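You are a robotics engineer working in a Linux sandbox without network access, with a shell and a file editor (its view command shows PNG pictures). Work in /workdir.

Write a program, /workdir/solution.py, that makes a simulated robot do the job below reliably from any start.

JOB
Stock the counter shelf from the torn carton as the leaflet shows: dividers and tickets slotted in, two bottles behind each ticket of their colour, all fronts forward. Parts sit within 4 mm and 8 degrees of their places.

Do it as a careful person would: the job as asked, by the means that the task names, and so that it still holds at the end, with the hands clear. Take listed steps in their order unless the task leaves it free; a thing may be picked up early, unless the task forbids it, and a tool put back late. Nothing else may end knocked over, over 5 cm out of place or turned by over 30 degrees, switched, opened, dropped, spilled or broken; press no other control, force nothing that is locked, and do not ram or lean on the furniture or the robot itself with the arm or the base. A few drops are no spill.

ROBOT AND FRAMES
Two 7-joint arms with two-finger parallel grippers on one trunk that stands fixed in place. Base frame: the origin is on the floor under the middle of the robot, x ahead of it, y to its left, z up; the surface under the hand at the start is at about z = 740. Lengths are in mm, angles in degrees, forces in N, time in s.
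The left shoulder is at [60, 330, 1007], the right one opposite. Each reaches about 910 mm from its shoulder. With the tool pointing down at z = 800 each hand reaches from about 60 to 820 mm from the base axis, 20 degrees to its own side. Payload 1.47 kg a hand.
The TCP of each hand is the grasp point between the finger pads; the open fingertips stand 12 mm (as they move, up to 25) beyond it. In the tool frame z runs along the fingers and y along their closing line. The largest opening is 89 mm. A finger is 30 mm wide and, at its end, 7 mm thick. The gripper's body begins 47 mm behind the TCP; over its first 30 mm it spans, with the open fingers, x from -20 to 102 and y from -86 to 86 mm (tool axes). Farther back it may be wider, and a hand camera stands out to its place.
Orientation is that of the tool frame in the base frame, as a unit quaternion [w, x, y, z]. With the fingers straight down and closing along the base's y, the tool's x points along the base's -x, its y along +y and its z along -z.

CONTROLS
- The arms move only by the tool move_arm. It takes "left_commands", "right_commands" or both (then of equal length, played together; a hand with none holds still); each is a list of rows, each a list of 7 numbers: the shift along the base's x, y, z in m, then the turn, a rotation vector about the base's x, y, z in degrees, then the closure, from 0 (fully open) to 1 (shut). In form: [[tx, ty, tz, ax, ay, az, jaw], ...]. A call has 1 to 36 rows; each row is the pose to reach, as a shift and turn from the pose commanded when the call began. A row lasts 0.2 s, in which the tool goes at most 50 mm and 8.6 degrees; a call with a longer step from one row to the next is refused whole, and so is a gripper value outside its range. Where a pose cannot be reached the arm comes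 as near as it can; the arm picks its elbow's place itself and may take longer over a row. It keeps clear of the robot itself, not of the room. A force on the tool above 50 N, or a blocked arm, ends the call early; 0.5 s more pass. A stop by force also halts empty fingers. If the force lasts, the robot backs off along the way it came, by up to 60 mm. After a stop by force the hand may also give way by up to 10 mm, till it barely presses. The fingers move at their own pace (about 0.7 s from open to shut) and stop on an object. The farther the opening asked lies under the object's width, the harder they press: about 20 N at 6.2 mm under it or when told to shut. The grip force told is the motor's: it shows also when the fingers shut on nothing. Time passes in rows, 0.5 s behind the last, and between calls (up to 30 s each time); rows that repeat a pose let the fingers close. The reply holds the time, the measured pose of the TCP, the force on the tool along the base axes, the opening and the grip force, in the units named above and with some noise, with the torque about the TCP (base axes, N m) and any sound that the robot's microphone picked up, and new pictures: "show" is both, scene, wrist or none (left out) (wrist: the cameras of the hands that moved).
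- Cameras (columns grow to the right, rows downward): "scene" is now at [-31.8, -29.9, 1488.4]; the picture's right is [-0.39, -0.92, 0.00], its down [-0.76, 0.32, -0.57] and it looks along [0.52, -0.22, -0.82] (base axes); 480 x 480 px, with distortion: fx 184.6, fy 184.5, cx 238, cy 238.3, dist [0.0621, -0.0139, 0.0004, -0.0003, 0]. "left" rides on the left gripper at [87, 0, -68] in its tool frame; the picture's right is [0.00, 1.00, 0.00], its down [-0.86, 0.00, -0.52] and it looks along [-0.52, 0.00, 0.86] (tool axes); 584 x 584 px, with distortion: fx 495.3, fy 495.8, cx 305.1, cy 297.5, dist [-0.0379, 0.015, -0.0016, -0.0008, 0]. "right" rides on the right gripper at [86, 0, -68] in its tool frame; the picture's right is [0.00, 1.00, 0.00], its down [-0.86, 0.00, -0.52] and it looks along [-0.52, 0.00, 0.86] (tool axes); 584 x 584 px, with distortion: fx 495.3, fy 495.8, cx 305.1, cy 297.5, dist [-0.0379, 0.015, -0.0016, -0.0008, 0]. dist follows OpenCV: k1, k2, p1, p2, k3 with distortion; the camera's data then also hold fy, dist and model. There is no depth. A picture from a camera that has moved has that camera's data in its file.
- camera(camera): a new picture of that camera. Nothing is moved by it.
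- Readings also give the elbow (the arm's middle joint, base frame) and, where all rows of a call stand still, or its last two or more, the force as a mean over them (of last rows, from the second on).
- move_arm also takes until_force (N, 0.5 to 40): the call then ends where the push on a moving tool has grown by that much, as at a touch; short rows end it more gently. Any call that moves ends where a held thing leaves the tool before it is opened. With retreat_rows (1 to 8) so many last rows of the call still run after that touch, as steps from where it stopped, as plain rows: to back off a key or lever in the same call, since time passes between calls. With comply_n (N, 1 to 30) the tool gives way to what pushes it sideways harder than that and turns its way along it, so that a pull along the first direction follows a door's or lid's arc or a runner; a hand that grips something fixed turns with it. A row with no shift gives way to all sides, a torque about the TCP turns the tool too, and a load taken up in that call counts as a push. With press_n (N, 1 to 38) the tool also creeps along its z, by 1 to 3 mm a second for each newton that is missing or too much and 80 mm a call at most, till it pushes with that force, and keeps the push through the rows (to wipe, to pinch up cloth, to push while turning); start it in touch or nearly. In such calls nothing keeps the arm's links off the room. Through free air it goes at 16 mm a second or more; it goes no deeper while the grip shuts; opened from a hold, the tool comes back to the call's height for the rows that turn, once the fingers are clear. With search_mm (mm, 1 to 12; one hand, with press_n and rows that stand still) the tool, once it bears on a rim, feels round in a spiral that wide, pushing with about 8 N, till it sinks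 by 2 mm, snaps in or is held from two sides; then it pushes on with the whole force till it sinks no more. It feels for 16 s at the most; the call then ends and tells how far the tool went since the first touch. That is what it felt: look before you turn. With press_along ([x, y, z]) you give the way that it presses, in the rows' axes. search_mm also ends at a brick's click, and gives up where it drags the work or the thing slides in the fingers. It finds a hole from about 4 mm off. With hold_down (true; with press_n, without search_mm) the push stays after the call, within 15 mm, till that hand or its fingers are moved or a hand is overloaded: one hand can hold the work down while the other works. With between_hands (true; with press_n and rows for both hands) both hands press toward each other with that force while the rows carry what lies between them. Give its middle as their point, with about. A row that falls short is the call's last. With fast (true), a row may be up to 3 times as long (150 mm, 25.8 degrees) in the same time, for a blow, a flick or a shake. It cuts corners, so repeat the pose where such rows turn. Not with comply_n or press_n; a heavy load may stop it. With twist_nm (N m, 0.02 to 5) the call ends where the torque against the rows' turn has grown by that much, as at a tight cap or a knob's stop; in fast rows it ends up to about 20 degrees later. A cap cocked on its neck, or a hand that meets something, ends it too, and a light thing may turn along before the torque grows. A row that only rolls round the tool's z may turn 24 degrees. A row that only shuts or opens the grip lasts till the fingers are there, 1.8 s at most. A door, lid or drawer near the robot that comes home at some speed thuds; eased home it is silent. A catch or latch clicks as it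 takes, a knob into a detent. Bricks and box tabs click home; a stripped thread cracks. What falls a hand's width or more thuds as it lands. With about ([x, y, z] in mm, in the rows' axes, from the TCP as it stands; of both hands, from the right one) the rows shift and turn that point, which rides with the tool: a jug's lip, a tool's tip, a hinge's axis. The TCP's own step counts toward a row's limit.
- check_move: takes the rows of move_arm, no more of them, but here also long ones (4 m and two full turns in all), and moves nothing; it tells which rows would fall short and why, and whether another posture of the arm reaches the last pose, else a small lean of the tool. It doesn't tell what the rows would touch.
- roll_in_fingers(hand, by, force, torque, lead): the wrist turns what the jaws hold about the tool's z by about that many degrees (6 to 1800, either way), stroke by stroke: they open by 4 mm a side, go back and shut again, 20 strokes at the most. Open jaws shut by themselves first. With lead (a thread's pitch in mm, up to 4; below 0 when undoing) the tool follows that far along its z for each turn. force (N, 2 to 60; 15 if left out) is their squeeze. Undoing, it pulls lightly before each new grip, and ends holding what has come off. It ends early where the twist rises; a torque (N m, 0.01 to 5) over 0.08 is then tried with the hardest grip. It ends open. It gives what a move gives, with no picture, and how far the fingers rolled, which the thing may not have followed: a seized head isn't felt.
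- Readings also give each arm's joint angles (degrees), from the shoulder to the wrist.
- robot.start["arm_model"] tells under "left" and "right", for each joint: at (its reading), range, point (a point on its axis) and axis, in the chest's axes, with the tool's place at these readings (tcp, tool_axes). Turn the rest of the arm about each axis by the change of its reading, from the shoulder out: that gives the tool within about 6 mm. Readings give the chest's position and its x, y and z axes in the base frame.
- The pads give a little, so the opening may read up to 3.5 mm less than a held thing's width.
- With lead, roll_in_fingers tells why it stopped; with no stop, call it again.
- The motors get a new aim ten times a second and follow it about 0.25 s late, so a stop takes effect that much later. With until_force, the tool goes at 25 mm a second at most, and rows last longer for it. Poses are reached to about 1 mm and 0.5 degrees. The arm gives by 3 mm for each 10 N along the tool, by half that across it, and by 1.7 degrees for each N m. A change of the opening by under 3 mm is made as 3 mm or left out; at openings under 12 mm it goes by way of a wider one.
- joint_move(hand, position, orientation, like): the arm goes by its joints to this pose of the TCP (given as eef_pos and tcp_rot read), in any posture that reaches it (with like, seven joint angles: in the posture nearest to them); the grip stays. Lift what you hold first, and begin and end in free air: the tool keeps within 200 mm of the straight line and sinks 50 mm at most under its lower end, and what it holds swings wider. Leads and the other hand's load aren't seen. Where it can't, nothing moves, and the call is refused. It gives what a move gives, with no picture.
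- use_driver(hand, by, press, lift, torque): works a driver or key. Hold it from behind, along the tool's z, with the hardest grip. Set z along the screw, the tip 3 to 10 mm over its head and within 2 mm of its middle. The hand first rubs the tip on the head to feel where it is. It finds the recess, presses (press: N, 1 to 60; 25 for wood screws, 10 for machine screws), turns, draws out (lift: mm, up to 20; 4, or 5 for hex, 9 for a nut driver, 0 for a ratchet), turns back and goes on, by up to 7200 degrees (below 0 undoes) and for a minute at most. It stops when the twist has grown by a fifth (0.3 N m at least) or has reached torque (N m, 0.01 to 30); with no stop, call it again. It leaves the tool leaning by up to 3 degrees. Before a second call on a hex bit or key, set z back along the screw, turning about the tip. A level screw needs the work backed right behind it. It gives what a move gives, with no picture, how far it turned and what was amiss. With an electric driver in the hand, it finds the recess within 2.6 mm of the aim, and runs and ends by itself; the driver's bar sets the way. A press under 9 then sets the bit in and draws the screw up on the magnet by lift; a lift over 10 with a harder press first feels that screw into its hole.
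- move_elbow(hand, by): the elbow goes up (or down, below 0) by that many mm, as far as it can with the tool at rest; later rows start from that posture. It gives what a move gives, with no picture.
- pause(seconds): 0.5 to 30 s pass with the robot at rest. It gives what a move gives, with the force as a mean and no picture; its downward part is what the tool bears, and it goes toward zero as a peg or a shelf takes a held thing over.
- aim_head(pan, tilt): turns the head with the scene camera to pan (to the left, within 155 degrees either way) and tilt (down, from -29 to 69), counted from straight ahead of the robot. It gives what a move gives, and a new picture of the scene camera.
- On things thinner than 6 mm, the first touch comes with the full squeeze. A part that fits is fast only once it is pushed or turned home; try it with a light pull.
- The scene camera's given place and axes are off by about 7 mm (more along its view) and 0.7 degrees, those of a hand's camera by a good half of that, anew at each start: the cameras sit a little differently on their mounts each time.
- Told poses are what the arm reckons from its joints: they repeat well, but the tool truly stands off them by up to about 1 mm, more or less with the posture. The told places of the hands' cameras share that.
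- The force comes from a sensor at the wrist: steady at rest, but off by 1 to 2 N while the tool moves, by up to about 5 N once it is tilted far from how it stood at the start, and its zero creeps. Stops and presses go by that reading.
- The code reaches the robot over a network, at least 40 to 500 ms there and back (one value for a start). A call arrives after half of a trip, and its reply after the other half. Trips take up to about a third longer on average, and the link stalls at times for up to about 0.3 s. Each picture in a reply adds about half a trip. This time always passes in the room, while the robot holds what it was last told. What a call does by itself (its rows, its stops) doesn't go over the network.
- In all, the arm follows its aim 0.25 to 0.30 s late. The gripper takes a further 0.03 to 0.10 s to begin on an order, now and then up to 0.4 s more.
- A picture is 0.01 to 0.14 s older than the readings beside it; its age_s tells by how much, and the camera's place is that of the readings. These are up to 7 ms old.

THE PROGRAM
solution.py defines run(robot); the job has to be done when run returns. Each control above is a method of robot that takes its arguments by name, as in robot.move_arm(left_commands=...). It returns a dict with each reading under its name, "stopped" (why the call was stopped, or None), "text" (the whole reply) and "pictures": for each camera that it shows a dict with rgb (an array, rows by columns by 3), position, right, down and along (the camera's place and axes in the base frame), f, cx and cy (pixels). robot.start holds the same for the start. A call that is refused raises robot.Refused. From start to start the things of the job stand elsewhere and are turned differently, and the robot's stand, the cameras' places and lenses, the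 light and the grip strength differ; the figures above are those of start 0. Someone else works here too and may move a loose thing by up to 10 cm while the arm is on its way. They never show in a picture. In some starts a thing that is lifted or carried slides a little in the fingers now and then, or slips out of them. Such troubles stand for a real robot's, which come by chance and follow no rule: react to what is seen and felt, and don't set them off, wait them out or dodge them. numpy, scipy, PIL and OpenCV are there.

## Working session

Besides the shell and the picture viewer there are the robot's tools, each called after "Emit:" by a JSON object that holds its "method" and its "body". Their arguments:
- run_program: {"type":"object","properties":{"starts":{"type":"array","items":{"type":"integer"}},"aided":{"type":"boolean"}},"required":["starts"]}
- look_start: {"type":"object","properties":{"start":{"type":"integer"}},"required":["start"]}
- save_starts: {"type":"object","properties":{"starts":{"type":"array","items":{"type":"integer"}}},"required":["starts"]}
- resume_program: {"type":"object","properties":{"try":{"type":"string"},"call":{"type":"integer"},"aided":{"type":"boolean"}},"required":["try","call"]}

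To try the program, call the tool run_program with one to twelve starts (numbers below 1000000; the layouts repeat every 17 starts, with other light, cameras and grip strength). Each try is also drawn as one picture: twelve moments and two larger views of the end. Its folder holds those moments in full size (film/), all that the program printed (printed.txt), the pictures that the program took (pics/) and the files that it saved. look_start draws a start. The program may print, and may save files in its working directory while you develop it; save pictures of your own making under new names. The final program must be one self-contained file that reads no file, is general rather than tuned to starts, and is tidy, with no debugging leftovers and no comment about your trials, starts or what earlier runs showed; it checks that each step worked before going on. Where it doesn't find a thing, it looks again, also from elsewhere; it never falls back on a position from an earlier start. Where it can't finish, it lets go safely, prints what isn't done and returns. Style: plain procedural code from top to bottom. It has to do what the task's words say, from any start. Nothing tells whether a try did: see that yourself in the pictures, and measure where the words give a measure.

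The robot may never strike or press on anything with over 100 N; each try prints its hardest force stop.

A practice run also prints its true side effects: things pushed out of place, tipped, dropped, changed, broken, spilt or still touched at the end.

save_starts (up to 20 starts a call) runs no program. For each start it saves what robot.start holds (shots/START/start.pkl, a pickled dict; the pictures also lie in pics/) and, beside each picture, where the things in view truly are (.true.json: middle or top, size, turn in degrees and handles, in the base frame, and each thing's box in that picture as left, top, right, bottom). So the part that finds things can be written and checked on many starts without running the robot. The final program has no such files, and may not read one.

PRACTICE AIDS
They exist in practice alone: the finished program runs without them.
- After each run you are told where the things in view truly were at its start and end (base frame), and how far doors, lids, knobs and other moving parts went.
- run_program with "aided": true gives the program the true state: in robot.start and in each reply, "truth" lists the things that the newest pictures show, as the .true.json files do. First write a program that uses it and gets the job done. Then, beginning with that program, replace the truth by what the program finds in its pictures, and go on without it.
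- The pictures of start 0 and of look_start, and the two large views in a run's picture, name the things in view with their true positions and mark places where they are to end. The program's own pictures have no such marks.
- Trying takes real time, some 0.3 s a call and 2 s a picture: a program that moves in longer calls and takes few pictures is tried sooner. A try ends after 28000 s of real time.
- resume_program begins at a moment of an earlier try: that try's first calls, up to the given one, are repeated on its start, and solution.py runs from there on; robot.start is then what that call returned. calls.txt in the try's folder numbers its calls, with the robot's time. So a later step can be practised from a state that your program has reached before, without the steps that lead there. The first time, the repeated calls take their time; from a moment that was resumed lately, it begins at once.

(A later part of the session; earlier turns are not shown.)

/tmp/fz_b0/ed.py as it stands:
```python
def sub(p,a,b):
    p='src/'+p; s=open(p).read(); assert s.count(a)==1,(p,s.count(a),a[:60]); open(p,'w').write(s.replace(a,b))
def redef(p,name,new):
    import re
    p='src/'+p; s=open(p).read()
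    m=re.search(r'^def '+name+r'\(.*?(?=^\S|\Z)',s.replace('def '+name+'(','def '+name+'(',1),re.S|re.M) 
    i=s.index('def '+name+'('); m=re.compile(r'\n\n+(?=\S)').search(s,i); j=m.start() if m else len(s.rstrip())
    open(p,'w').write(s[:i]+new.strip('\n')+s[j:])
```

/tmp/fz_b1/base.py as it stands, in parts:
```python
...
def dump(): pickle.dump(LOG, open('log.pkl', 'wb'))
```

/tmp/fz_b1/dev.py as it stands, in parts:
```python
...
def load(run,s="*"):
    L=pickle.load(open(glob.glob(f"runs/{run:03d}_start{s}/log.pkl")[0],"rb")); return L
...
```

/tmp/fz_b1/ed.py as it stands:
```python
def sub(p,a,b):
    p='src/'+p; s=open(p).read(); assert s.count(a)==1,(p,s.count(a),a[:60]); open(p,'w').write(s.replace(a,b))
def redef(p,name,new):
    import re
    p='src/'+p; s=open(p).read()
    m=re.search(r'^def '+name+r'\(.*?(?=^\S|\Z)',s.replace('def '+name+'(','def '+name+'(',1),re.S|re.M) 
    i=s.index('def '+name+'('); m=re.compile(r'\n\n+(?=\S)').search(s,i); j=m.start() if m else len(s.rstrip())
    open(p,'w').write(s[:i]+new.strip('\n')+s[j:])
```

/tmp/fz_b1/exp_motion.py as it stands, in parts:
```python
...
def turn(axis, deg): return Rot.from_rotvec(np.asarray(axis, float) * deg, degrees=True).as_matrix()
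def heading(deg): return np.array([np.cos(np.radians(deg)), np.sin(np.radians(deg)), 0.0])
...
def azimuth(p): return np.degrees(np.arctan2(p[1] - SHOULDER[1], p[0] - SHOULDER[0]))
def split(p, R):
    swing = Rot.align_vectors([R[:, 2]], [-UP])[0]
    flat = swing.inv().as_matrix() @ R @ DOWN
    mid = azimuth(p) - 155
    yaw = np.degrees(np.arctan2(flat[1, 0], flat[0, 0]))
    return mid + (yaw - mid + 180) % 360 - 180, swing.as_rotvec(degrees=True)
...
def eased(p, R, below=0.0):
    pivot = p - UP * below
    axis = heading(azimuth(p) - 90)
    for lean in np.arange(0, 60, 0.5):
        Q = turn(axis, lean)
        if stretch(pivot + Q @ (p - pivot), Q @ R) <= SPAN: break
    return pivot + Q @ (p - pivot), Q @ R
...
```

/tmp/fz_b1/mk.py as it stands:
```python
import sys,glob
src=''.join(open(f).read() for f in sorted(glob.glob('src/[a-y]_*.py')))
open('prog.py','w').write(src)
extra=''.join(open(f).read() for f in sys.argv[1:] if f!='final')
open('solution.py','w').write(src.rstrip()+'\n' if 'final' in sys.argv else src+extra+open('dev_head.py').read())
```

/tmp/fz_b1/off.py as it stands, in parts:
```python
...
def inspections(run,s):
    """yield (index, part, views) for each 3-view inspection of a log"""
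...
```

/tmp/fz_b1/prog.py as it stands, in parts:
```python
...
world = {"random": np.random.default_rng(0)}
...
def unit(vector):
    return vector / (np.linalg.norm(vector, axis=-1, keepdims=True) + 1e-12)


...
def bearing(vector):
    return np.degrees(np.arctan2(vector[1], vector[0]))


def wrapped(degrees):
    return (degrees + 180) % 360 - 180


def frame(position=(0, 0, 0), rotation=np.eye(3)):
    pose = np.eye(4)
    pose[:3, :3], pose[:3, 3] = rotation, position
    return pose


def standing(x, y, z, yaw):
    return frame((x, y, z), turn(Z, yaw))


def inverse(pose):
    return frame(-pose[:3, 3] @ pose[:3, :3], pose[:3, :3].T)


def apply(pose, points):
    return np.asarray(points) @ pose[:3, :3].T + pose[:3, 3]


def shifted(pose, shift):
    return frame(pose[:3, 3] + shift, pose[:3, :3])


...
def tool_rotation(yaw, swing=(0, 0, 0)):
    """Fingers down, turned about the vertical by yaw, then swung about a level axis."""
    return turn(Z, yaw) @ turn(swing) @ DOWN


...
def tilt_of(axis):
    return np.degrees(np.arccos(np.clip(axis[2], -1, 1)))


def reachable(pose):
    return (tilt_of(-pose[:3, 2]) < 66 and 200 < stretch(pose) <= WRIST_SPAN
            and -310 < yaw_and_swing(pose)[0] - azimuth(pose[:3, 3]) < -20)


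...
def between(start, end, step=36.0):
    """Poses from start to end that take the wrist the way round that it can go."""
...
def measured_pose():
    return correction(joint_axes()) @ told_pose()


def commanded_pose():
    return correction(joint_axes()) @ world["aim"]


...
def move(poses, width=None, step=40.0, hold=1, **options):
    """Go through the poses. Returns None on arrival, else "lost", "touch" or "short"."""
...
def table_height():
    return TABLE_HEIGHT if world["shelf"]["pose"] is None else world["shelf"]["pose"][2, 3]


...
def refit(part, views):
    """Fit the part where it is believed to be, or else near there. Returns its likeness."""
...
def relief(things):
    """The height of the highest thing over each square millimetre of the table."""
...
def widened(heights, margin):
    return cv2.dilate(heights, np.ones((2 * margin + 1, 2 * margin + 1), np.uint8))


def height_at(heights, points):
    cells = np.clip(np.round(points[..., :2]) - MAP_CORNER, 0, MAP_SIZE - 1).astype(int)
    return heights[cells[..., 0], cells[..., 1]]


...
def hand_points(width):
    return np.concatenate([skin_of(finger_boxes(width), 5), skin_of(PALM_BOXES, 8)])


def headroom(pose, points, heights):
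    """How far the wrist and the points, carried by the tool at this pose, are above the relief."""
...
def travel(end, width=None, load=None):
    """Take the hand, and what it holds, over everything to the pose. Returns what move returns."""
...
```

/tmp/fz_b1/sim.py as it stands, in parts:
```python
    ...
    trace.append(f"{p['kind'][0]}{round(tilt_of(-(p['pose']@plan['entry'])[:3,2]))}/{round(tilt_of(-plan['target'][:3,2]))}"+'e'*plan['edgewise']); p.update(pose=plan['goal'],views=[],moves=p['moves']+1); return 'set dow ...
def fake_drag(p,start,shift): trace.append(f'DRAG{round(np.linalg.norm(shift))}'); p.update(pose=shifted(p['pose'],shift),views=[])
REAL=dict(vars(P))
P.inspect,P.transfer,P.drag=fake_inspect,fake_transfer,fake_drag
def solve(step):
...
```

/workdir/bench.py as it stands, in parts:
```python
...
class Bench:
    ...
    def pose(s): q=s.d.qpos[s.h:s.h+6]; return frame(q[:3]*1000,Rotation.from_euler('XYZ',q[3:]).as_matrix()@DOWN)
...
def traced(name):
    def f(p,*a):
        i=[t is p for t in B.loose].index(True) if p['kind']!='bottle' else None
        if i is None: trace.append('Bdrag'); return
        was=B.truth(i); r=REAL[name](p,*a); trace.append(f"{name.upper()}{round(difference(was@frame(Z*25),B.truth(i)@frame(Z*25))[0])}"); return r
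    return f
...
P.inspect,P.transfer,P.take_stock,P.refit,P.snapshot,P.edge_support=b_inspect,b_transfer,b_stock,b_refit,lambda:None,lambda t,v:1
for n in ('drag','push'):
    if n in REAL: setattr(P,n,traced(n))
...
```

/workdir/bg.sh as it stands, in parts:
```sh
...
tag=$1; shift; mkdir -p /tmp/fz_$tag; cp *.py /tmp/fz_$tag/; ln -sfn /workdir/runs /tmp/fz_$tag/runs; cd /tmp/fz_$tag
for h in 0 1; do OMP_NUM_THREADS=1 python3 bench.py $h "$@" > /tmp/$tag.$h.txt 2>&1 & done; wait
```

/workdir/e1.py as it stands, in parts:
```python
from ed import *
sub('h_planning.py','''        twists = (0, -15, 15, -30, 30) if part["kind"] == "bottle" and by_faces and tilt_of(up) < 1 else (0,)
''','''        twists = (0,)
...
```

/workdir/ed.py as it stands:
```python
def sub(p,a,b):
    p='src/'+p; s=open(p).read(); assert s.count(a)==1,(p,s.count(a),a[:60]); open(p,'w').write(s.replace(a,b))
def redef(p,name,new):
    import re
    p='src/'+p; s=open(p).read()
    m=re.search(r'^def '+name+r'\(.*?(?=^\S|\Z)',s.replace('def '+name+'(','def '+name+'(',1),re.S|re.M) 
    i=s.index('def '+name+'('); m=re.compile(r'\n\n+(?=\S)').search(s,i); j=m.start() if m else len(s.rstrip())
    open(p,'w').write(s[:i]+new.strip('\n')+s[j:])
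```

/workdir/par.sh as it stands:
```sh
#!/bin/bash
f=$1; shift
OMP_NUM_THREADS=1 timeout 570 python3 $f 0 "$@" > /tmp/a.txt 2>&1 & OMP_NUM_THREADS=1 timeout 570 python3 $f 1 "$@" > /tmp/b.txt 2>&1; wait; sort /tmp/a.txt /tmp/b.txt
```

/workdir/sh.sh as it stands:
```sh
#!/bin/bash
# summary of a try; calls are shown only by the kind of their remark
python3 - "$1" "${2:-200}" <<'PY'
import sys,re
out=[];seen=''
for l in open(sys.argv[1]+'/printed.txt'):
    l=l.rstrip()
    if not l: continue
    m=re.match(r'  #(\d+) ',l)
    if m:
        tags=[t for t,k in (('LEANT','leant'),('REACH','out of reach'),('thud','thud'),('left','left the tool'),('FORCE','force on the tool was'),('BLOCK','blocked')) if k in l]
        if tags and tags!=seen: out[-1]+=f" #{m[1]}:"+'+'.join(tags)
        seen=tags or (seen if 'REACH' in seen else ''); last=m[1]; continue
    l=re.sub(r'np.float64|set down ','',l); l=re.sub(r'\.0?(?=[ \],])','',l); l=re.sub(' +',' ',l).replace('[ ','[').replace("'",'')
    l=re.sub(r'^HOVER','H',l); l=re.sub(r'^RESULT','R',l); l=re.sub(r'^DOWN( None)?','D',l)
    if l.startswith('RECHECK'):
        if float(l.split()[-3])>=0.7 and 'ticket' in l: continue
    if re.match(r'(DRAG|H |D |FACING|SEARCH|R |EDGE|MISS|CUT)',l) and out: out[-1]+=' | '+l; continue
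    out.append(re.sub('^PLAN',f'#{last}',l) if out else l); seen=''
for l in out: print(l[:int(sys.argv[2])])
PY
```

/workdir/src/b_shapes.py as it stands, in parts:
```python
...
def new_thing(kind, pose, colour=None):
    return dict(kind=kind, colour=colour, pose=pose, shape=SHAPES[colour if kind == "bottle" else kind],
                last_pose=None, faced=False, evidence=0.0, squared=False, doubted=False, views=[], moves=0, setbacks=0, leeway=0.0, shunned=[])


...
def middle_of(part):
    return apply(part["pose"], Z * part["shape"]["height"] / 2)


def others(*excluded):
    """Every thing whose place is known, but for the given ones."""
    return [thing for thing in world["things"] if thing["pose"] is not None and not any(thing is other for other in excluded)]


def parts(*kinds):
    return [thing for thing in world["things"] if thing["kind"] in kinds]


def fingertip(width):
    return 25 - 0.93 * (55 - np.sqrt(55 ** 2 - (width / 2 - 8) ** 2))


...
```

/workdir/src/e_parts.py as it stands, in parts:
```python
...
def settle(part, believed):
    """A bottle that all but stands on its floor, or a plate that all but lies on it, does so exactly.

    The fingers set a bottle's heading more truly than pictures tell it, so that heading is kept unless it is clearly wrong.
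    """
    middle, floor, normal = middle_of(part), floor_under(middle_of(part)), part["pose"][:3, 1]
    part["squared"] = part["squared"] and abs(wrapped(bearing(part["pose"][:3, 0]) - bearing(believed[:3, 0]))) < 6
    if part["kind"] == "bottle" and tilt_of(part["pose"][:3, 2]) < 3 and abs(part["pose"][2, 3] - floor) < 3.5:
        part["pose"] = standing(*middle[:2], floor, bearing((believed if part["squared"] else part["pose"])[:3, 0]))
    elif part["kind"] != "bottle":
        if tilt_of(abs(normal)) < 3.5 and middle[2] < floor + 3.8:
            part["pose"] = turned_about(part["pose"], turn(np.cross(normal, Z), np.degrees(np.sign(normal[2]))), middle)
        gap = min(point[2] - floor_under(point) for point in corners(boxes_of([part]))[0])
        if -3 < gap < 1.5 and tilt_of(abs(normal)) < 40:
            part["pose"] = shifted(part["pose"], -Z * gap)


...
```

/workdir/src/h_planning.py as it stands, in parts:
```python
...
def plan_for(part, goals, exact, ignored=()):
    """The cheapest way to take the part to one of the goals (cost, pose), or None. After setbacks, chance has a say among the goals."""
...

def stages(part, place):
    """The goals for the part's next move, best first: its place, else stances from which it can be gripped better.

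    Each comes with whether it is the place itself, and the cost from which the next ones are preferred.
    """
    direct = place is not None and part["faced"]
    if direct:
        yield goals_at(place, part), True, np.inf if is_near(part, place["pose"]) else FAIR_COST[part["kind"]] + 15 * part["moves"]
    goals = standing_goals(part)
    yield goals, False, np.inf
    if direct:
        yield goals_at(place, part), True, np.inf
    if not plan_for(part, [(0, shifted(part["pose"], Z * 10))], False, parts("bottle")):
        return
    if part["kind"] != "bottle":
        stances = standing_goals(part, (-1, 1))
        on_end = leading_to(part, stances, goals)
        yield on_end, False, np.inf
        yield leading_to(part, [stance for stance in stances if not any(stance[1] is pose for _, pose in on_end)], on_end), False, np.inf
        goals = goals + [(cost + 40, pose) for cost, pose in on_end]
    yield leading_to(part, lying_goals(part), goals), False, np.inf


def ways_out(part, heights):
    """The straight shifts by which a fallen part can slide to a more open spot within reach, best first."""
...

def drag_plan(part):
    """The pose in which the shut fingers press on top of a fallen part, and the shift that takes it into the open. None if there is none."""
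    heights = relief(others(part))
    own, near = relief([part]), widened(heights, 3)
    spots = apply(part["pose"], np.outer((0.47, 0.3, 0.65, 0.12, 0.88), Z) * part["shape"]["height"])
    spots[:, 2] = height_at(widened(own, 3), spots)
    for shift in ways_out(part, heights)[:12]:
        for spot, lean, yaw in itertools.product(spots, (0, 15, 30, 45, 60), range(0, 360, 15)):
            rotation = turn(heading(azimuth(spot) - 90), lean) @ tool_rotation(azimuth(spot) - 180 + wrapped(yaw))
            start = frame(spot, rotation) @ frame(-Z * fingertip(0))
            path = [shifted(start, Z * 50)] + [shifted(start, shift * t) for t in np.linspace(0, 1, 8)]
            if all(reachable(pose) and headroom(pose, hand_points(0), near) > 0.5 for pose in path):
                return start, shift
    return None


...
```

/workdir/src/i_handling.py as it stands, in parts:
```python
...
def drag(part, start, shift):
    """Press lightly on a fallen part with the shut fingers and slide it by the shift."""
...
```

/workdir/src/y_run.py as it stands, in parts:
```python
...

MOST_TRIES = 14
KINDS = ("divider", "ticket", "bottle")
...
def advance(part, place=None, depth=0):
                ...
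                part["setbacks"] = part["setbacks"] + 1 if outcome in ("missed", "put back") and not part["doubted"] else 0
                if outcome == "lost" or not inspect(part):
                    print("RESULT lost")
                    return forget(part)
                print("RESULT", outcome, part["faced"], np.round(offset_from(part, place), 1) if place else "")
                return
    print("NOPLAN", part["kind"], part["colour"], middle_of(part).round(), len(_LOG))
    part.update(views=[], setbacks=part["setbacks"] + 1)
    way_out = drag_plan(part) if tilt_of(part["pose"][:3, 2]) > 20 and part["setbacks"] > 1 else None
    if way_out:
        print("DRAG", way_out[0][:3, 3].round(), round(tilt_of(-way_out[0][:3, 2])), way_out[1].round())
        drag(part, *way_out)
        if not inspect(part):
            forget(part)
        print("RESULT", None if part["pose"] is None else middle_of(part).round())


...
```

```bash
cd /workdir && cat > t62.py <<'E'
from off import *
import sys
run,s=map(int,sys.argv[1].split(':')); L=load(run,s); a,b=int(sys.argv[2]),int(sys.argv[3]); P=np.array(eval(sys.argv[4])); last=None
for i in range(a,min(b,len(L))):
    n,k,r=L[i]
    if 'state' not in r: continue
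    T=[t for t in r['state'][0] if t[0]=='bottle' and t[1]==sys.argv[5] and t[2] is not None]
    d=[(t[2][:3,3].round(1).tolist(),round(bearing(t[2][:3,0]),1)) for t in T]
    if n=='move_arm':
        w,x,y,z=r['right_tcp_rot']; R=Rotation.from_quat([x,y,z,w]).as_matrix()
        print(i,r['right_eef_pos'],'yaw',round(bearing(R[:,1]),1),'tilt',round(tilt_of(-R[:,2])),'w',r['right_gripper_width'],r['right_wrist_force'],r['right_ft_torque'],d if d!=last else '')
        last=d
E
python3 t62.py 29:124 455 510 543,-355 black | cut -c1-220
```

```text
456 [396.2, -244.7, 968.2] yaw 74.8 tilt 29 w 88.8 [-1.4, -0.6, -0.8] [0.06, -0.24, 0.01] [([411.5, -518.6, 738.4], np.float64(131.2)), ([587.8, -356.2, 769.4], np.float64(-90.0))]
458 [503.1, -427.6, 962.9] yaw -44.7 tilt 19 w 88.8 [-0.4, -1.4, 0.3] [0.19, -0.03, -0.05] 
460 [452.3, -666.2, 937.8] yaw -164.8 tilt 29 w 88.8 [-1.0, 1.9, -0.3] [-0.24, -0.11, -0.04] 
462 [304.0, -627.3, 936.7] yaw 135.1 tilt 29 w 88.8 [-1.5, 1.7, -1.0] [-0.17, -0.25, -0.21] 
464 [412.5, -520.4, 926.9] yaw -137.4 tilt 0 w 50.8 [-0.7, -0.4, -0.6] [0.04, -0.09, -0.01] [([411.8, -519.3, 739.4], np.float64(-47.5)), ([587.8, -356.2, 769.4], np.float64(-90.0))]
466 [413.2, -519.7, 847.0] yaw -137.9 tilt 0 w 50.8 [-0.8, -0.3, -0.3] [0.02, -0.1, -0.02] [([411.8, -519.5, 739.4], np.float64(-47.8)), ([587.8, -356.2, 769.4], np.float64(-90.0))]
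467 [413.3, -519.7, 847.3] yaw -137.9 tilt 0 w 31.9 [-0.8, -0.3, -0.2] [0.07, -0.12, -0.01] 
468 [532.7, -354.9, 967.1] yaw -179.9 tilt 0 w 31.9 [-0.6, -0.8, -1.7] [0.09, -0.07, -0.02] 
469 [533.8, -354.4, 877.2] yaw -179.9 tilt 0 w 31.9 [-0.6, -0.4, -1.0] [0.08, -0.1, -0.01] 
470 [533.8, -354.4, 877.2] yaw -179.9 tilt 0 w 38.0 [-0.8, -0.5, -0.6] [0.06, -0.08, -0.01] [([532.3, -355.0, 769.4], np.float64(-90.0)), ([587.8, -356.2, 769.4], np.float64(-90.0))]
471 [533.2, -353.9, 964.3] yaw -179.9 tilt 0 w 38.0 [-0.9, -0.5, -0.9] [0.06, -0.11, -0.02] 
472 [425.1, -463.6, 968.6] yaw 135.1 tilt 29 w 88.8 [-1.6, 1.7, -1.3] [-0.16, -0.29, -0.22] 
474 [627.6, -461.0, 982.2] yaw -134.8 tilt 24 w 88.8 [-0.5, 0.9, -0.6] [-0.11, -0.01, 0.02] 
476 [400.7, -278.7, 968.2] yaw 60.2 tilt 29 w 88.8 [-0.8, -1.1, -0.8] [0.12, -0.16, 0.04] 
478 [530.2, -351.3, 999.0] yaw -165.3 tilt 1 w 45.1 [-0.8, -0.4, -0.8] [0.03, -0.11, -0.01] [([532.7, -354.3, 769.4], np.float64(-82.0)), ([587.8, -356.2, 769.4], np.float64(-90.0))]
479 [533.3, -354.3, 999.6] yaw -171.6 tilt 0 w 45.1 [-0.7, -0.2, -0.8] [0.01, -0.08, -0.01] 
481 [533.6, -353.9, 919.3] yaw -170.7 tilt 0 w 45.1 [-0.8, 0.0, -0.7] [-0.01, -0.11, -0.01] [([532.6, -354.4, 769.4], np.float64(-80.8)), ([587.8, -356.2, 769.4], np.float64(-90.0))]
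482 [533.6, -353.9, 919.4] yaw -170.7 tilt 0 w 26.5 [-0.9, 0.0, -0.5] [-0.02, -0.06, -0.01] 
483 [544.2, -355.0, 919.6] yaw 180.0 tilt 0 w 26.5 [-1.0, -0.1, -0.4] [-0.01, -0.12, 0.0] 
484 [544.1, -355.0, 919.6] yaw 180.0 tilt 0 w 38.4 [-1.0, -0.1, -0.9] [0.0, -0.1, 0.0] [([543.3, -355.1, 769.4], np.float64(-90.0)), ([587.8, -356.2, 769.4], np.float64(-90.0))]
485 [544.1, -354.6, 999.2] yaw 180.0 tilt 0 w 38.4 [-0.6, -0.5, -0.7] [0.05, -0.08, -0.01] 
486 [435.9, -463.5, 969.0] yaw 135.2 tilt 29 w 88.8 [-1.6, 2.0, -1.4] [-0.19, -0.28, -0.23] 
488 [619.6, -488.6, 970.1] yaw -150.1 tilt 29 w 88.8 [-0.5, 1.6, -0.6] [-0.19, -0.02, 0.02] 
490 [411.7, -278.4, 968.6] yaw 59.9 tilt 29 w 88.8 [-0.9, -0.6, -1.1] [0.05, -0.19, 0.01] 
492 [416.3, -233.9, 1057.8] yaw 59.9 tilt 9 w 88.8 [-0.8, -0.3, -0.8] [0.03, -0.12, -0.01] [([543.1, -355.0, 769.4], np.float64(-92.1)), ([587.8, -356.2, 769.4], np.float64(-90.0))]
494 [405.0, -137.9, 1058.0] yaw 70.1 tilt 9 w 88.8 [-1.0, -0.5, -0.6] [0.05, -0.15, -0.01] 
496 [546.8, -98.5, 1058.1] yaw 0.2 tilt 9 w 88.8 [-0.8, -0.9, -1.0] [0.09, -0.1, 0.01] 
498 [667.7, -227.2, 1072.7] yaw -79.8 tilt 3 w 88.8 [-0.7, -0.3, -1.1] [0.03, -0.07, -0.01] 
500 [573.4, -398.1, 1056.6] yaw -170.0 tilt 9 w 88.8 [-1.0, 0.6, -0.9] [-0.07, -0.14, -0.04] 
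502 [436.8, -462.5, 968.8] yaw 135.1 tilt 29 w 88.8 [-1.8, 1.8, -1.4] [-0.16, -0.32, -0.22] [([543.7, -353.9, 769.4], np.float64(-100.6)), ([587.8, -356.2, 769.4], np.float64(-90.0))]
504 [620.6, -487.0, 970.2] yaw -150.2 tilt 28 w 88.8 [-1.0, 2.0, -0.7] [-0.23, -0.09, 0.02] 
506 [412.0, -276.8, 968.2] yaw 60.0 tilt 29 w 88.8 [-1.2, -0.9, -1.0] [0.09, -0.24, 0.05] 
```

```bash
cd /workdir && cat > t63.py <<'E'
"""raw yaw of bottles standing in the shelf, in each inspection"""
from off import *
import sys,pickle
half=int(sys.argv[1]); R=[(29,124),(29,127),(29,128),(29,130),(29,131),(26,122),(26,123),(26,125),(26,126),(26,110),(25,118),(25,119)]
for run,s in R[half::2]:
    out=[]; keep=[]
    for i,p,V in inspections(run,s):
        if p['kind']!='bottle' or p['pose'][2,3]<760: continue
        loc=apply(inverse(world['shelf']['pose']),p['pose'][:3,3]); p['pose']=standing(*p['pose'][:3,3],bearing(world['shelf']['pose'][:3,0])-90); was=p['pose']
        keep.append((i,[t is p for t in world['things']].index(True),[dict(v,tones=v['tones'].astype(np.float16)) for v in V],[(t['kind'],t['colour'],t['pose'],t['faced']) for t in world['things']],world['mount'],world['zeros']))
        refit(p,V); out.append(f"{p['colour'][:3]}{'B' if loc[0]>0 else 'F' if loc[0]>-28 else 'f'}{wrapped(bearing(p['pose'][:3,0])+90):+.0f}")
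    pickle.dump(keep,open(f'/tmp/yaw_{run}_{s}.pkl','wb')); print(run,s,' '.join(out),flush=True)
E
./par.sh t63.py; cat /tmp/b1.?.txt | wc -l
```

```text
25 118 pinB-2 yelB+1 bluB+0 blaB+1 pinf+3 pinF-1 yelf+2 yelF+4 bluf+1 bluF+5 blaf-0 blaF-2
25 119 pinB-0 yelB-0 bluB-0 blaB-1 pinf+2 pinF+2 yelf+2 yelF+1 bluf+1 bluF+4 blaf-1 blaF+2
26 110 pinB+1 yelB+3 bluB+4 blaB+2 pinf+3 pinF+0 yelf+4 yelF+3 bluf+2 bluF+7 blaf+0 blaF+4
26 122 pinB-0 yelB+2 bluB+1 blaB+1 pinf+2 pinF-0 yelf+3 yelF+1 bluf+1 bluF+4 blaf-0 blaF+3
26 123 pinB-1 pinB-1 yelB+1 yelB+1 bluB+1 bluB+2 blaB+0 pinf-1 pinF-3 yelf-2 yelF-4 bluf+3 bluF+2 blaf+0 blaF+0
26 125 pinB-1 yelB+2 bluB+0 blaB-0 pinf+3 pinF+0 yelf+2 yelF-0 bluf+1 bluF+3 blaf+6 blaF+4
26 126 pinB-1 yelB+1 bluB+2 bluB+2 blaB-2 pinf-2 pinF-1 yelf-1 yelF-2 bluf-3 bluF-4 blaf+1 blaF+1
29 124 pinB+0 yelB+2 bluB-2 blaB+1 pinf+0 pinF-1 yelf+4 yelF+3 bluf+0 bluF+4 blaf+8 blaF-2
29 127 pinB-1 yelB+0 bluB+2 blaB-1 pinf+2 pinF+1 yelf+2 yelF+1 bluf+1 bluF+3 blaf-2 blaF+2
29 128 pinB-1 yelB+2 bluB+1 blaB-1 pinf+1 pinF+1 yelf+1 yelF-1 bluf+1 bluF+3 blaf-2 blaF+2
29 130 pinB-2 yelB+3 bluB+0 blaB+1 blaB+1 pinf+2 pinF+1 yelf+1 yelF+1 bluf-1 bluF+4 blaf-2 blaF+1
29 131 pinB-1 yelB+2 bluB+2 blaB+1 pinf+1 pinF+0 yelf+2 yelF+1 bluf+1 bluF+3 blaf+0 blaF+4
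47
```

```bash
cd /workdir && python3 - <<'E'
from ed import *
sub('e_parts.py','bearing(believed[:3, 0]))) < 6','bearing(believed[:3, 0]))) < 10')
E
sort -n /tmp/b1.?.txt | cut -c1-170; ps aux | grep bench | head -3
```

```text
1000 d [590 100] [ 1 77 34] face 38 up 52 OK np3 DRAG44 . d44/45e d49/40 F11 39
1002 t [640   0] [ 53 -78  22] face 0 up 90 OK np0 t6/5e t40/50e B t1/0 F6 26
1004 d [630   0] [-115  -37   25] face 37 up 53 OK np0 d57/20! . . d65/35 d0/0 F5 17
1005 d [580  50] [-49   5  21] face 18 up 72 OK np0 d46/45e d12/0 d51/40 F10 19
1006 t [590   0] [  90 -100   18] face 32 up 97 OK np0 t15/45e t51/40 t1/0 F4 18
1007 t [630  50] [-118  -58    7] face 10 up 88 OK np0 t30/50e t45/45 t1/0 F12 17
1008 d [630 150] [-102    0   16] face 15 up 77 OK np0 d20/10e d35/55e d49/40 F4 29
1009 d [630   0] [-136 -149   26] face 42 up 48 OK np0 d52/15 F5 4
1010 t [630   0] [-164  -49    2] face 0 up 90 OK np0 t40/50e t1/0 F4 5
1011 t [590  50] [ 57 -75  18] face 22 up 112 OK np0 t3/20e t35/55e t1/0 F5 22
1012 d [630   0] [-110  -15   21] face 24 up 113 OK np0 d52/45e d0/0 d50/40 F10 18
1014 t [640   0] [ 56 -72  18] face 21 up 111 OK np0 t1/20e t40/50e B t1/0 F4 25
1016 d [640   0] [ 1 -4 34] face 38 up 52 OK np3 . . DRAG14 DRAG60 d40/60e d49/40 F9 62
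1021 d [590 100] [-108   49   15] face 11 up 95 OK np0 d45/55e d7/55e d50/40 F9 23
1022 not lost
1023 t [590  50] [101 -67  13] face 25 up 114 OK np0 t7/25e t40/50e t0/0 F5 21
1024 d [590   0] [ 1 25 22] face 0 up 90 OK np1 . . d45/45e d2/0 d55/35 F9 33
1025 d [630   0] [-112  -48   15] face 17 up 73 OK np0 d56/40e d52/40 F10 14
1028 d [590   0] [ 18 104  22] face 0 up 90 OK np0 d54/35e d55/35 F10 14
1030 t [630 150] [-142 -260    2] face 0 up 90 OK np0 B B B B t65/25e t2/0 F3 10
1033 d [640   0] [   4 -130   24] face 30 up 120 FAIL np13 DRAG0 DRAG1 DRAG1 DRAG0 DRAG0 DRAG0 DRAG0 DRAG0 DRAG0 DRAG0 DRAG0 DRAG1 F8 105
1034 t [640   0] [ 13 -66  20] face 23 up 91 OK np0 t8/60e t36/55 B t0/0 F4 20
1035 t [590 100] [ 92 -67  31] face 33 up 58 OK np0 t17/15e t40/50e t2/0 F5 27
1040 d [590  50] [-112  -22   21] face 26 up 115 OK np0 d49/55e d2/0 d50/40 F12 27
1042 t [630   0] [105 -64  13] face 23 up 111 OK np0 t12/30e t40/50e t0/0 F4 19
1044 d [590  50] [-149 -149    6] face 4 up 90 OK np0 d3/0e d35/55e d50/40 F11 22
1045 d [630   0] [ 4 67 22] face 0 up 90 OK np0 d49/40e d50/40 F9 13
1046 t [630  50] [-38 -73  30] face 40 up 50 OK np0 t26/25e t1/0 F5 6
1048 d [630   0] [ 16 134  15] face 14 up 103 OK np2 DRAG158 d35/55e d1/0 d51/40 F7 40
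1050 t [630 150] [-124 -143    2] face 0 up 90 OK np0 t20/20e t65/25e t0/0 F4 64
1051 t [590  50] [-40 -91  19] face 21 up 91 OK np0 t14/55e t41/50 t1/0 F4 17
1053 d [590  50] [-42 123  15] face 26 up 116 OK np2 DRAG100 d35/55e d1/0 d50/40 F7 54
1056 d [630   0] [-55  11  22] face 0 up 90 OK np0 d49/40e d49/40 F10 13
1057 d [630   0] [-160 -149   19] face 15 up 89 OK np0 d11/65e d1/0 d51/40 F10 21
1061 d [640 150] [ 1 76 35] face 42 up 48 OK np9 DRAG3 DRAG0 DRAG1 B d65/65 . DRAG2 DRAG1 d25/25e d35/55e d65/25 F11 128
1065 d [640 150] [ 5 71 22] face 0 up 90 OK np0 d46/45e d65/25 F8 14
1066 t [640 150] [-42 -51  18] face 22 up 68 OK np0 t12/10e t40/50e t1/0 F4 38
1069 d [590   0] [11 56 22] face 0 up 90 OK np0 d51/40e d55/35 F11 14
1071 t [630   0] [-108  -59    8] face 16 up 106 OK np0 t22/5e t40/50e t2/0 F4 19
1072 d [630   0] [-7 25 22] face 0 up 90 OK np1 . d24/65e d50/40 F11 17
1073 d [580  50] [  3 -15  22] face 0 up 90 OK np0 d1/0e d35/55e d50/40 F11 22
1074 t [590   0] [  2 -77  22] face 0 up 90 OK np0 t40/50e t48/40 t2/0 F5 22
1076 d [580  50] [-85 -36  33] face 49 up 43 OK np0 d42/10 d1/0 F4 24
1077 d [630   0] [-159 -120    6] face 4 up 90 OK np0 d21/65e d51/40 F10 12
1078 t [630   0] [ 15 -74  21] face 26 up 90 OK np0 t10/55e t40/50 t1/0 F4 35
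1081 d [590   0] [-2 52 23] face 20 up 70 OK np2 . DRAG1 d46/45e d0/0 d56/35 F12 55
1082 t [640   0] [-62 -73  30] face 41 up 49 OK np0 t19/30e t1/0 F9 13
1083 t [590   0] [ 90 -72  28] face 29 up 61 OK np0 t13/15e t40/50e t2/0 F4 44
agent    13092  0.0  0.0   4320  2672 ?        S    20:43   0:00 grep bench
```

```bash
cd /workdir && pkill -f bench.py; sort -n /tmp/b1.?.txt | tail -n +49 | awk '/FAIL|np[1-9]|!|\?|[0-9e][LP] /' | cut -c1-170; python3 - <<'E'
from ed import *
sub('h_planning.py','''    if not plan_for(part, [(0, shifted(part["pose"], Z * 10))], False, parts("bottle")):
        return
''','''    if not can_lift(part, part["pose"]):
        return
''')
sub('h_planning.py','''def stages(part, place):''','''def can_lift(part, pose):
    """Whether the part could be gripped at this pose, once the bottles are out of the way."""
    return plan_for(dict(part, pose=pose), [(0, shifted(pose, Z * 10))], False, [part] + parts("bottle")) is not None


def stages(part, place):''')
redef('h_planning.py','drag_plan','''def stroke_for(part, shift, pushing, heights):
    """The pose from which the shut fingers can slide the part by the shift, pressed on top of it or pushing from behind. None if there is none."""
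    own, near, way, points = relief([part]), widened(heights, 3), unit(shift), hand_points(0)
    spots = apply(part["pose"], np.outer((0.47, 0.3, 0.65, 0.12, 0.88), Z) * part["shape"]["height"])
    spots[:, 2] = height_at(widened(own, 3), spots)
    beside = widened(own, 18) > table_height()
    for _ in range(100 * pushing):
        spots -= np.outer(height_at(beside, spots), way)
    for spot, lean, yaw in itertools.product(spots, (0, 15, 30, 45, 60), range(0, 360, 15)):
        start = frame(spot, turn(heading(azimuth(spot) - 90), lean) @ tool_rotation(azimuth(spot) - 180 + wrapped(yaw))) @ frame(-Z * fingertip(0))
        path = [shifted(start, Z * 50)] + [shifted(start, shift * t) for t in np.linspace(0, 1, 8)]
        room = min(headroom(pose, points, near) for pose in path) if all(map(reachable, path)) else -np.inf
        if not pushing and room > 0.5:
            return start
        if pushing and room > 0:
            start = shifted(start, Z * (1.5 - room))
            if headroom(start, points, own) > 0 and headroom(shifted(start, way * 20), points, own) < -2.5 and reachable(start):
                return start
    return None


def nudge_plan(part):
    """A stroke that may free a fallen part: toward the open, best to where it can be gripped, else any short one. None was tried from here before."""
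    heights, middle = relief(others(part)), middle_of(part)
    shifts = sorted(ways_out(part, heights)[:12], key=lambda shift: not can_lift(part, shifted(part["pose"], shift)))
    shifts += [35 * heading(way) for way in world["random"].permutation(range(0, 360, 30))]
    for shift, pushing in itertools.product(shifts, (False, True)):
        if not any(np.linalg.norm(middle - place) < 12 and unit(shift) @ way > 0.8 and pushing == pushed for place, way, pushed in part["nudges"]):
            start = stroke_for(part, shift, pushing, heights)
            if start is not None:
                return start, shift, pushing
    return None
''')
redef('i_handling.py','drag','''def nudge(part, start, shift, pushing):
    """Slide a fallen part by the shift with the shut fingers, pushing it gently or pressing lightly on top of it."""
    part["nudges"].append((middle_of(part), unit(shift), pushing))
    move([], 0, hold=3)
    if not travel(shifted(start, Z * 50), 0):
        touched = move([shifted(start, -Z * (0 if pushing else 14))], step=3, until_force=3) == "touch"
        if pushing:
            above = shifted(commanded_pose(), Z * 2 * touched)
            move([above, shifted(above, shift)], step=3, until_force=8)
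        elif touched:
            move([shifted(commanded_pose(), shift)], step=8, press_n=6, press_along=[0, 0, -1])
        part.update(pose=shifted(part["pose"], (measured_pose() - start)[:3, 3] * (1, 1, 0)), moves=part["moves"] + 1)
        free = shifted(commanded_pose(), -unit(shift) * 4 * pushing)
        move([free] + [eased(pose, pose[:3, 3]) for pose in between(free, shifted(free, Z * 200))], step=27)
    part["views"] = []
''')
sub('y_run.py','''    way_out = drag_plan(part) if''','''    stroke = nudge_plan(part) if''')
sub('y_run.py','''    if way_out:
        print("DRAG", way_out[0][:3, 3].round(), round(tilt_of(-way_out[0][:3, 2])), way_out[1].round())
        drag(part, *way_out)''','''    if stroke:
        print("DRAG", stroke[0][:3, 3].round(), round(tilt_of(-stroke[0][:3, 2])), stroke[1].round(), stroke[2])
        nudge(part, *stroke)''')
sub('b_shapes.py','shunned=[])','shunned=[], nudges=[])')
sub('y_run.py','MOST_TRIES = 14','MOST_TRIES = 24')
s=open('sim.py').read()
s=s.replace("def fake_drag(p,start,shift):","def fake_drag(p,start,shift,pushing):").replace("P.inspect,P.transfer,P.drag=","P.inspect,P.transfer,P.nudge=")
open('sim.py','w').write(s)
s=open('bench.py').read()
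s=s.replace("for n in ('drag','push'):","for n in ('nudge',):").replace('{name.upper()}','{\'PUSH\' if a[2] else \'DRAG\'}')
open('bench.py','w').write(s)
E
python3 mk.py; ./par.sh bench.py only 9004 9006 36 1033 1061 20 1081 1016| cut -c1-200
```

```text
 20 d [630   0] [-1 21 37] face 78 up 12 OK np0 d12/5! . . d12/5 F6 7
 36 d [630 150] [ 0 16 37] face 90 up 0 OK np0 d16/15 F3 4
1016 d [640   0] [ 1 -4 34] face 38 up 52 OK np3 . . DRAG14 DRAG56 d45/45e d51/40 F10 59
1033 d [640   0] [   4 -130   24] face 30 up 120 OK np3 DRAG0 PUSH153 d54/40e d0/0 d50/40 F9 56
1061 d [640 150] [ 1 76 35] face 42 up 48 FAIL np23 DRAG3 PUSH3 DRAG0 DRAG0 DRAG2 PUSH2 DRAG2 DRAG3 PUSH6 F53 231
1081 d [590   0] [-2 52 23] face 20 up 70 OK np2 . DRAG1 d45/45e d1/0 d56/35 F9 31
9004 t [630   0] [-11 -76  20] face 20 up 109 OK np3 DRAG2 DRAG10 t35/45e t40/50 t1/0 F7 24
9006 t [630   0] [-11 -76  20] face 20 up 109 OK np2 DRAG3 t38/50e t42/50 t1/0 F6 19
```

```bash
cd /workdir && cut -c1-120 /tmp/bp/1061.txt | head -50; cp /tmp/bp/1061.png v/a.png
```

```text
NOPLAN divider None [637. 224. 775.] 0
NOPLAN divider None [637. 253. 777.] 0
NOPLAN divider None [637. 224. 775.] 0
DRAG [628. 214. 801.] 30 [-202.  -36.    0.] False
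RESULT [637. 227. 772.]
NOPLAN divider None [636. 253. 777.] 0
NOPLAN divider None [637. 227. 772.] 0
DRAG [709. 214. 789.] 45 [-245.    0.    0.] True
RESULT [633. 227. 772.]
NOPLAN divider None [637. 253. 777.] 0
NOPLAN divider None [633. 227. 772.] 0
DRAG [625. 217. 796.] 30 [-157. -188.    0.] False
RESULT [633. 227. 773.]
NOPLAN divider None [637. 252. 777.] 0
NOPLAN divider None [633. 227. 773.] 0
DRAG [624. 217. 797.] 30 [ 17. -98.   0.] False
RESULT [633. 227. 772.]
NOPLAN divider None [637. 253. 777.] 0
NOPLAN divider None [633. 227. 772.] 0
DRAG [625. 217. 796.] 30 [ 30. -18.   0.] False
RESULT [634. 225. 774.]
NOPLAN divider None [637. 253. 776.] 0
NOPLAN divider None [634. 225. 774.] 0
DRAG [621. 170. 784.] 45 [ 0. 35.  0.] True
RESULT [634. 226. 772.]
NOPLAN divider None [636. 253. 777.] 0
NOPLAN divider None [634. 226. 772.] 0
DRAG [625. 208. 792.] 30 [30. 17.  0.] False
RESULT [636. 227. 772.]
NOPLAN divider None [637. 254. 777.] 0
NOPLAN divider None [636. 227. 772.] 0
DRAG [621. 211. 788.] 60 [-30.  17.   0.] False
RESULT [633. 227. 772.]
NOPLAN divider None [636. 254. 778.] 0
NOPLAN divider None [633. 227. 772.] 0
DRAG [544. 221. 789.] 15 [35.  0.  0.] True
RESULT [640. 227. 772.]
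NOPLAN divider None [636. 254. 777.] 0
NOPLAN divider None [640. 227. 772.] 0
NOPLAN divider None [636. 253. 777.] 0
NOPLAN divider None [640. 228. 772.] 0
```

View /workdir/v/a.png

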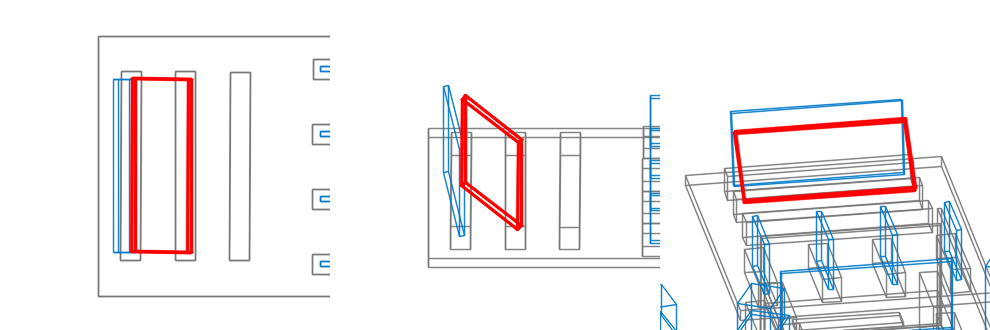

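```bash
cd /workdir && cat mkres.py; sed -n 255,268p runs/029_start129/calls.txt | cut -c1-150
```

```text
"""python3 mkres.py run start call [extra code] -> solution.py that goes on from the believed state at that call"""
import numpy as np,sys,base64,pickle,os
from dev import load
run,s,i=map(int,sys.argv[1:4]); L=load(run,s); T,m,c=L[i][2]['state']
T=[(k,col,None if p is None else p.tolist(),bool(f)) for k,col,p,f in T]
open('v/res.py','w').write(f'''
def run(robot):
    world.update(robot=robot, reply=robot.start, jaw=0.0, mount=np.array({m.tolist()}), arm={L[0][2]['arm_model']['right']}, zeros=np.array({L[i][2].get('zeros',np.zeros(7)).tolist()}), casts=[], mishap=None)
    world["aim"] = told_pose()
    world["things"] = [dict(new_thing(k, None if p is None else np.array(p), col), faced=f, evidence=1.1 * f, squared=f) for k, col, p, f in {T}]
    for t in world["things"][:4]: world[t["kind"]] = t
    world["places"] = shelf_places()
    for q in parts(*KINDS): q["leeway"] = 1.0 * any(suits(q, p) and q["pose"] is not None and offset_from(q, p)[0] < 4 for p in world["places"])
    {sys.argv[4] if len(sys.argv)>4 else ''}
    finish()
''')
os.system('python3 mk.py v/res.py '+' '.join(sys.argv[5:]))
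255 781.3 s move_arm
256 781.7 s camera
257 786.6 s move_arm
258 787.0 s camera
259 791.6 s move_arm
260 792.0 s camera
261 797.8 s move_arm
262 798.2 s camera
263 802.7 s move_arm
264 805.1 s joint_move
265 807.9 s move_arm
266 812.3 s move_arm
267 816.8 s move_arm
268 819.3 s move_arm
```

```bash
cd /workdir && python3 - <<'E'
from ed import *
sub('i_handling.py','step=8, press_n=6, press_along=[0, 0, -1])','step=5, press_n=6, press_along=[0, 0, -1], until_force=15)')
E
python3 mkres.py 29 129 264 'world["places"]=[p for p in world["places"] if p["step"]<2]; [q.update(setbacks=1) for q in parts("ticket")]; return stock_shelf()'
```

```text
(no output)
```

Emit:
{"method": "resume_program", "body": {"try": "029_start129", "call": 264}}

```text
start 129: the program ran to its end; ended at 1213 s after 119 calls; force stops 0; side effects: none; picture: runs/030_start129/film.png
truly, at the start (base frame, mm): shelf divider middle [635.0, 100.0, 777.0], turned -90.0 degrees; shelf divider middle [635.0, 58.0, 777.0], turned -90.0 degrees; shelf divider middle [635.0, 16.0, 777.0], turned -90.0 degrees; shelf ticket middle [610.0, -72.0, 769.0], turned -90.0 degrees; travel shampoo middle [751.0, -333.0, 807.0], turned -89.0 degrees; travel shampoo middle [511.0, -481.0, 807.0], turned -42.0 degrees; shelf ticket middle [710.0, -72.0, 769.0], turned -90.0 degrees; travel shampoo middle [694.0, -628.0, 812.0], turned -131.0 degrees; travel shampoo middle [548.0, -817.0, 807.0], turned 11.0 degrees; shelf ticket middle [560.0, -72.0, 769.0], turned -90.0 degrees; travel shampoo middle [433.0, -623.0, 807.0], turned 76.0 degrees; shelf ticket middle [660.0, -72.0, 769.0], turned -90.0 degrees; travel shampoo middle [619.0, -554.0, 812.0], turned -21.0 degrees
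truly, at the end (base frame, mm): shelf divider middle [616.0, -370.0, 799.0], turned -90.0 degrees; shelf divider middle [616.0, -300.0, 799.0], turned -90.0 degrees; shelf divider middle [616.0, -229.0, 799.0], turned -90.0 degrees; shelf ticket middle [538.0, -195.0, 782.0], turned -90.0 degrees; travel shampoo middle [751.0, -333.0, 807.0], turned -89.0 degrees; travel shampoo middle [511.0, -481.0, 807.0], turned -42.0 degrees; shelf ticket middle [539.0, -264.0, 781.0], turned -90.0 degrees; travel shampoo middle [694.0, -628.0, 812.0], turned -131.0 degrees; travel shampoo middle [548.0, -817.0, 807.0], turned 11.0 degrees; shelf ticket middle [539.0, -335.0, 781.0], turned -90.0 degrees; travel shampoo middle [792.0, -554.0, 807.0], turned -80.0 degrees; shelf ticket middle [539.0, -404.0, 781.0], turned -90.0 degrees; travel shampoo middle [619.0, -554.0, 812.0], turned -21.0 degrees; travel shampoo middle [890.0, -599.0, 807.0], turned -29.0 degrees
```

```bash
cd /workdir && ./sh.sh runs/030_start129 260; grep -A7 "^DRAG" runs/030_start129/printed.txt | cut -c1-220 | head -30
```

```text
NOPLAN ticket pink [623 -75 760] 7 | DRAG [622 -76 788] 0 [0 50 0] False | R [628 -37 757]
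#16 ticket pink False 112 [0 -25 17] lean 4 25 72 72 [392 -95 741] | H 0.89 | EDGE -0.4 #23:left | R lost
STOCK [(ticket, pink, ([460, 51, 741], 89))]
#70 ticket pink False 104 [-7 -26 21] lean 40 50 62 62 [559 -50 773] | H 0.92 | EDGE -1.5 | D 2.1 #82:REACH | R True [126.1 90.2]
#88 ticket pink False 37.3 [-21 -0 42] lean 45 45 24 24 [599 16 747] | H 0.8 | D 0.7 | R True [220 89.9]
#102 ticket pink True 1 [0 0 46] lean 0 0 24 24 [538 -194 759] | H 0.81 | D -0.3 | R True [1.7 2.7]
CPU 68
DRAG [622. -76. 788.] 0 [ 0. 50.  0.] False
  #7 t826.1 move_ [614.8, -107.0, 958.0] w0.0 F[-0.1, 0.0, -0.4] j[39, 33, -20, 74, 2, 81, 126]  
  #8 t832.3 move_ [621.8, -75.7, 836.3] w0.0 F[-0.4, -0.2, -0.4] j[23, 36, 1, 88, -1, 56, 0]  
  #9 t836.9 move_ [622.4, -75.8, 791.6] w0.0 F[-0.4, -0.1, -0.4] j[23, 40, 1, 89, -1, 51, 1]  ['stopped in row 18 (right hand): TOUCH']
  #10 t840.3 move_ [621.4, -24.6, 785.9] w0.0 F[-0.4, 0.0, 3.3] j[27, 45, 2, 82, -2, 54, 5]  
  #11 t844.0 move_ [622.5, -25.8, 984.6] w0.0 F[-0.3, -0.2, -0.5] j[27, 36, 2, 64, -1, 80, 5]  
  #12 t850.3 move_ [623.1, -153.4, 913.9] w88.9 F[-0.4, -0.1, -0.4] j[22, 23, -12, 98, 28, 59, 86]  
  #14 t856.7 move_ [654.8, -17.0, 957.4] w88.9 F[-0.5, -0.1, -0.4] j[27, 33, 2, 76, -4, 60, 15]  
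```

```bash
cd /workdir && grep -A14 "^PLAN" runs/030_start129/printed.txt | cut -c1-220 | head -32
```

```text
PLAN ticket pink False 112.0 [  0. -25.  17.] lean 4 25 72 72 [392. -95. 741.]
  #18 t890.3 move_ [629.3, -37.5, 859.3] w71.8 F[-0.2, -0.2, -0.3] j[27, 36, 0, 85, -2, 55, 23]  
HOVER 0.89
  #20 t896.7 move_ [634.7, -37.5, 777.1] w71.8 F[0.0, 0.1, 0.4] j[27, 44, 0, 86, -2, 46, 23]  ['stopped in row 24 (right hand): TOUCH']
  #21 t898.0 move_ [633.3, -36.2, 781.2] w71.8 F[-0.3, -0.1, -0.6] j[27, 44, 0, 86, -2, 47, 23]  
EDGE -0.4
  #22 t900.0 move_ [632.9, -36.3, 781.4] w51.9 F[-0.2, -0.1, -0.4] j[27, 44, 0, 86, -2, 47, 23]  
  #23 t904.3 move_ [451.8, 62.0, 828.4] w0.0 F[-0.5, 0.0, -0.3] j[12, 23, 31, 120, 0, 28, -46]  ['stopped in row 17 (right hand): the held thing left the tool; the commanded pose is now the measured one']
  #24 t906.4 move_ [452.0, 61.8, 828.6] w72.5 F[-0.1, 0.1, -0.5] j[12, 23, 31, 120, 0, 28, -46]  
  #25 t909.1 move_ [450.1, 38.9, 963.8] w72.5 F[-0.2, 0.0, -0.7] j[5, 6, 36, 115, 11, 48, -52]  
RESULT lost
  #26 t914.7 move_ [532.1, 15.9, 1055.9] w88.9 F[-0.2, 0.0, -0.7] j[22, 21, 22, 77, -14, 82, 74]  
  #28 t919.5 move_ [517.6, 128.0, 1055.6] w88.9 F[-0.2, 0.0, -0.3] j[26, 36, 33, 59, -20, 84, 9]  
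  #30 t924.1 move_ [405.7, 142.8, 1055.7] w88.9 F[0.1, 0.0, -0.5] j[13, 28, 54, 77, -18, 82, -56]  
  #32 t929.6 move_ [480.5, -330.1, 1129.3] w88.9 F[-0.2, -0.1, -0.7] j[-30, -11, 26, 101, 5, 89, -125]  
--
PLAN ticket pink False 104.0 [ -7. -26.  21.] lean 40 50 62 62 [559. -50. 773.]
  #72 t1055.0 move_ [419.1, 92.1, 827.6] w62.0 F[-0.3, 0.1, -0.4] j[49, 37, 18, 95, -50, 75, -45]  
HOVER 0.92
  #74 t1061.5 move_ [456.8, 55.6, 765.3] w62.0 F[0.3, 0.0, 0.5] j[45, 41, 15, 99, -55, 66, -43]  ['stopped in row 24 (right hand): TOUCH']
  #75 t1062.8 move_ [454.5, 56.7, 767.4] w62.0 F[-0.2, 0.0, -0.5] j[45, 41, 15, 99, -55, 66, -43]  
EDGE -1.5
  #76 t1064.8 move_ [454.4, 57.2, 767.8] w42.9 F[-0.2, 0.1, -0.3] j[45, 41, 15, 99, -55, 66, -43]  
  #77 t1073.3 move_ [531.9, -71.3, 824.7] w42.9 F[-0.4, 0.3, -0.3] j[72, 32, -23, 134, 62, -32, -10]  
  #78 t1074.5 move_ [531.8, -71.2, 824.9] w42.9 F[-0.5, 0.2, -0.3] j[72, 32, -23, 134, 62, -32, -11]  
  #79 t1079.2 move_ [533.1, -70.8, 783.4] w42.9 F[1.6, 0.7, 2.9] j[66, 39, -18, 134, 53, -36, -1]  
DOWN None 2.1
  #80 t1080.9 move_ [531.7, -71.2, 781.4] w62.0 F[-0.4, 0.2, -0.4] j[66, 39, -18, 134, 53, -36, 0]  
  #81 t1084.2 move_ [470.2, -71.3, 963.5] w62.0 F[-0.5, 0.0, -0.6] j[77, 8, -19, 129, 105, -40, -62]  
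  #82 t1087.6 move_ [599.5, -106.1, 945.2] w88.9 F[-0.2, 0.1, -0.5] j[20, 62, 14, 25, 168, -85, -146]  ['right hand out of reach, approached as far as the arm can: row 10 (row 10: the arm is stretched; short by 17.0 mm a
  #84 t1091.7 move_ [486.4, -312.7, 1116.7] w88.9 F[0.1, 0.3, -0.6] j[-5, 24, 12, 61, 175, -95, -166]  ['right hand out of reach, approached as far as the arm can: row 11 (row 11: joint 5, 6 at its end (1 is at the shoul
--
```

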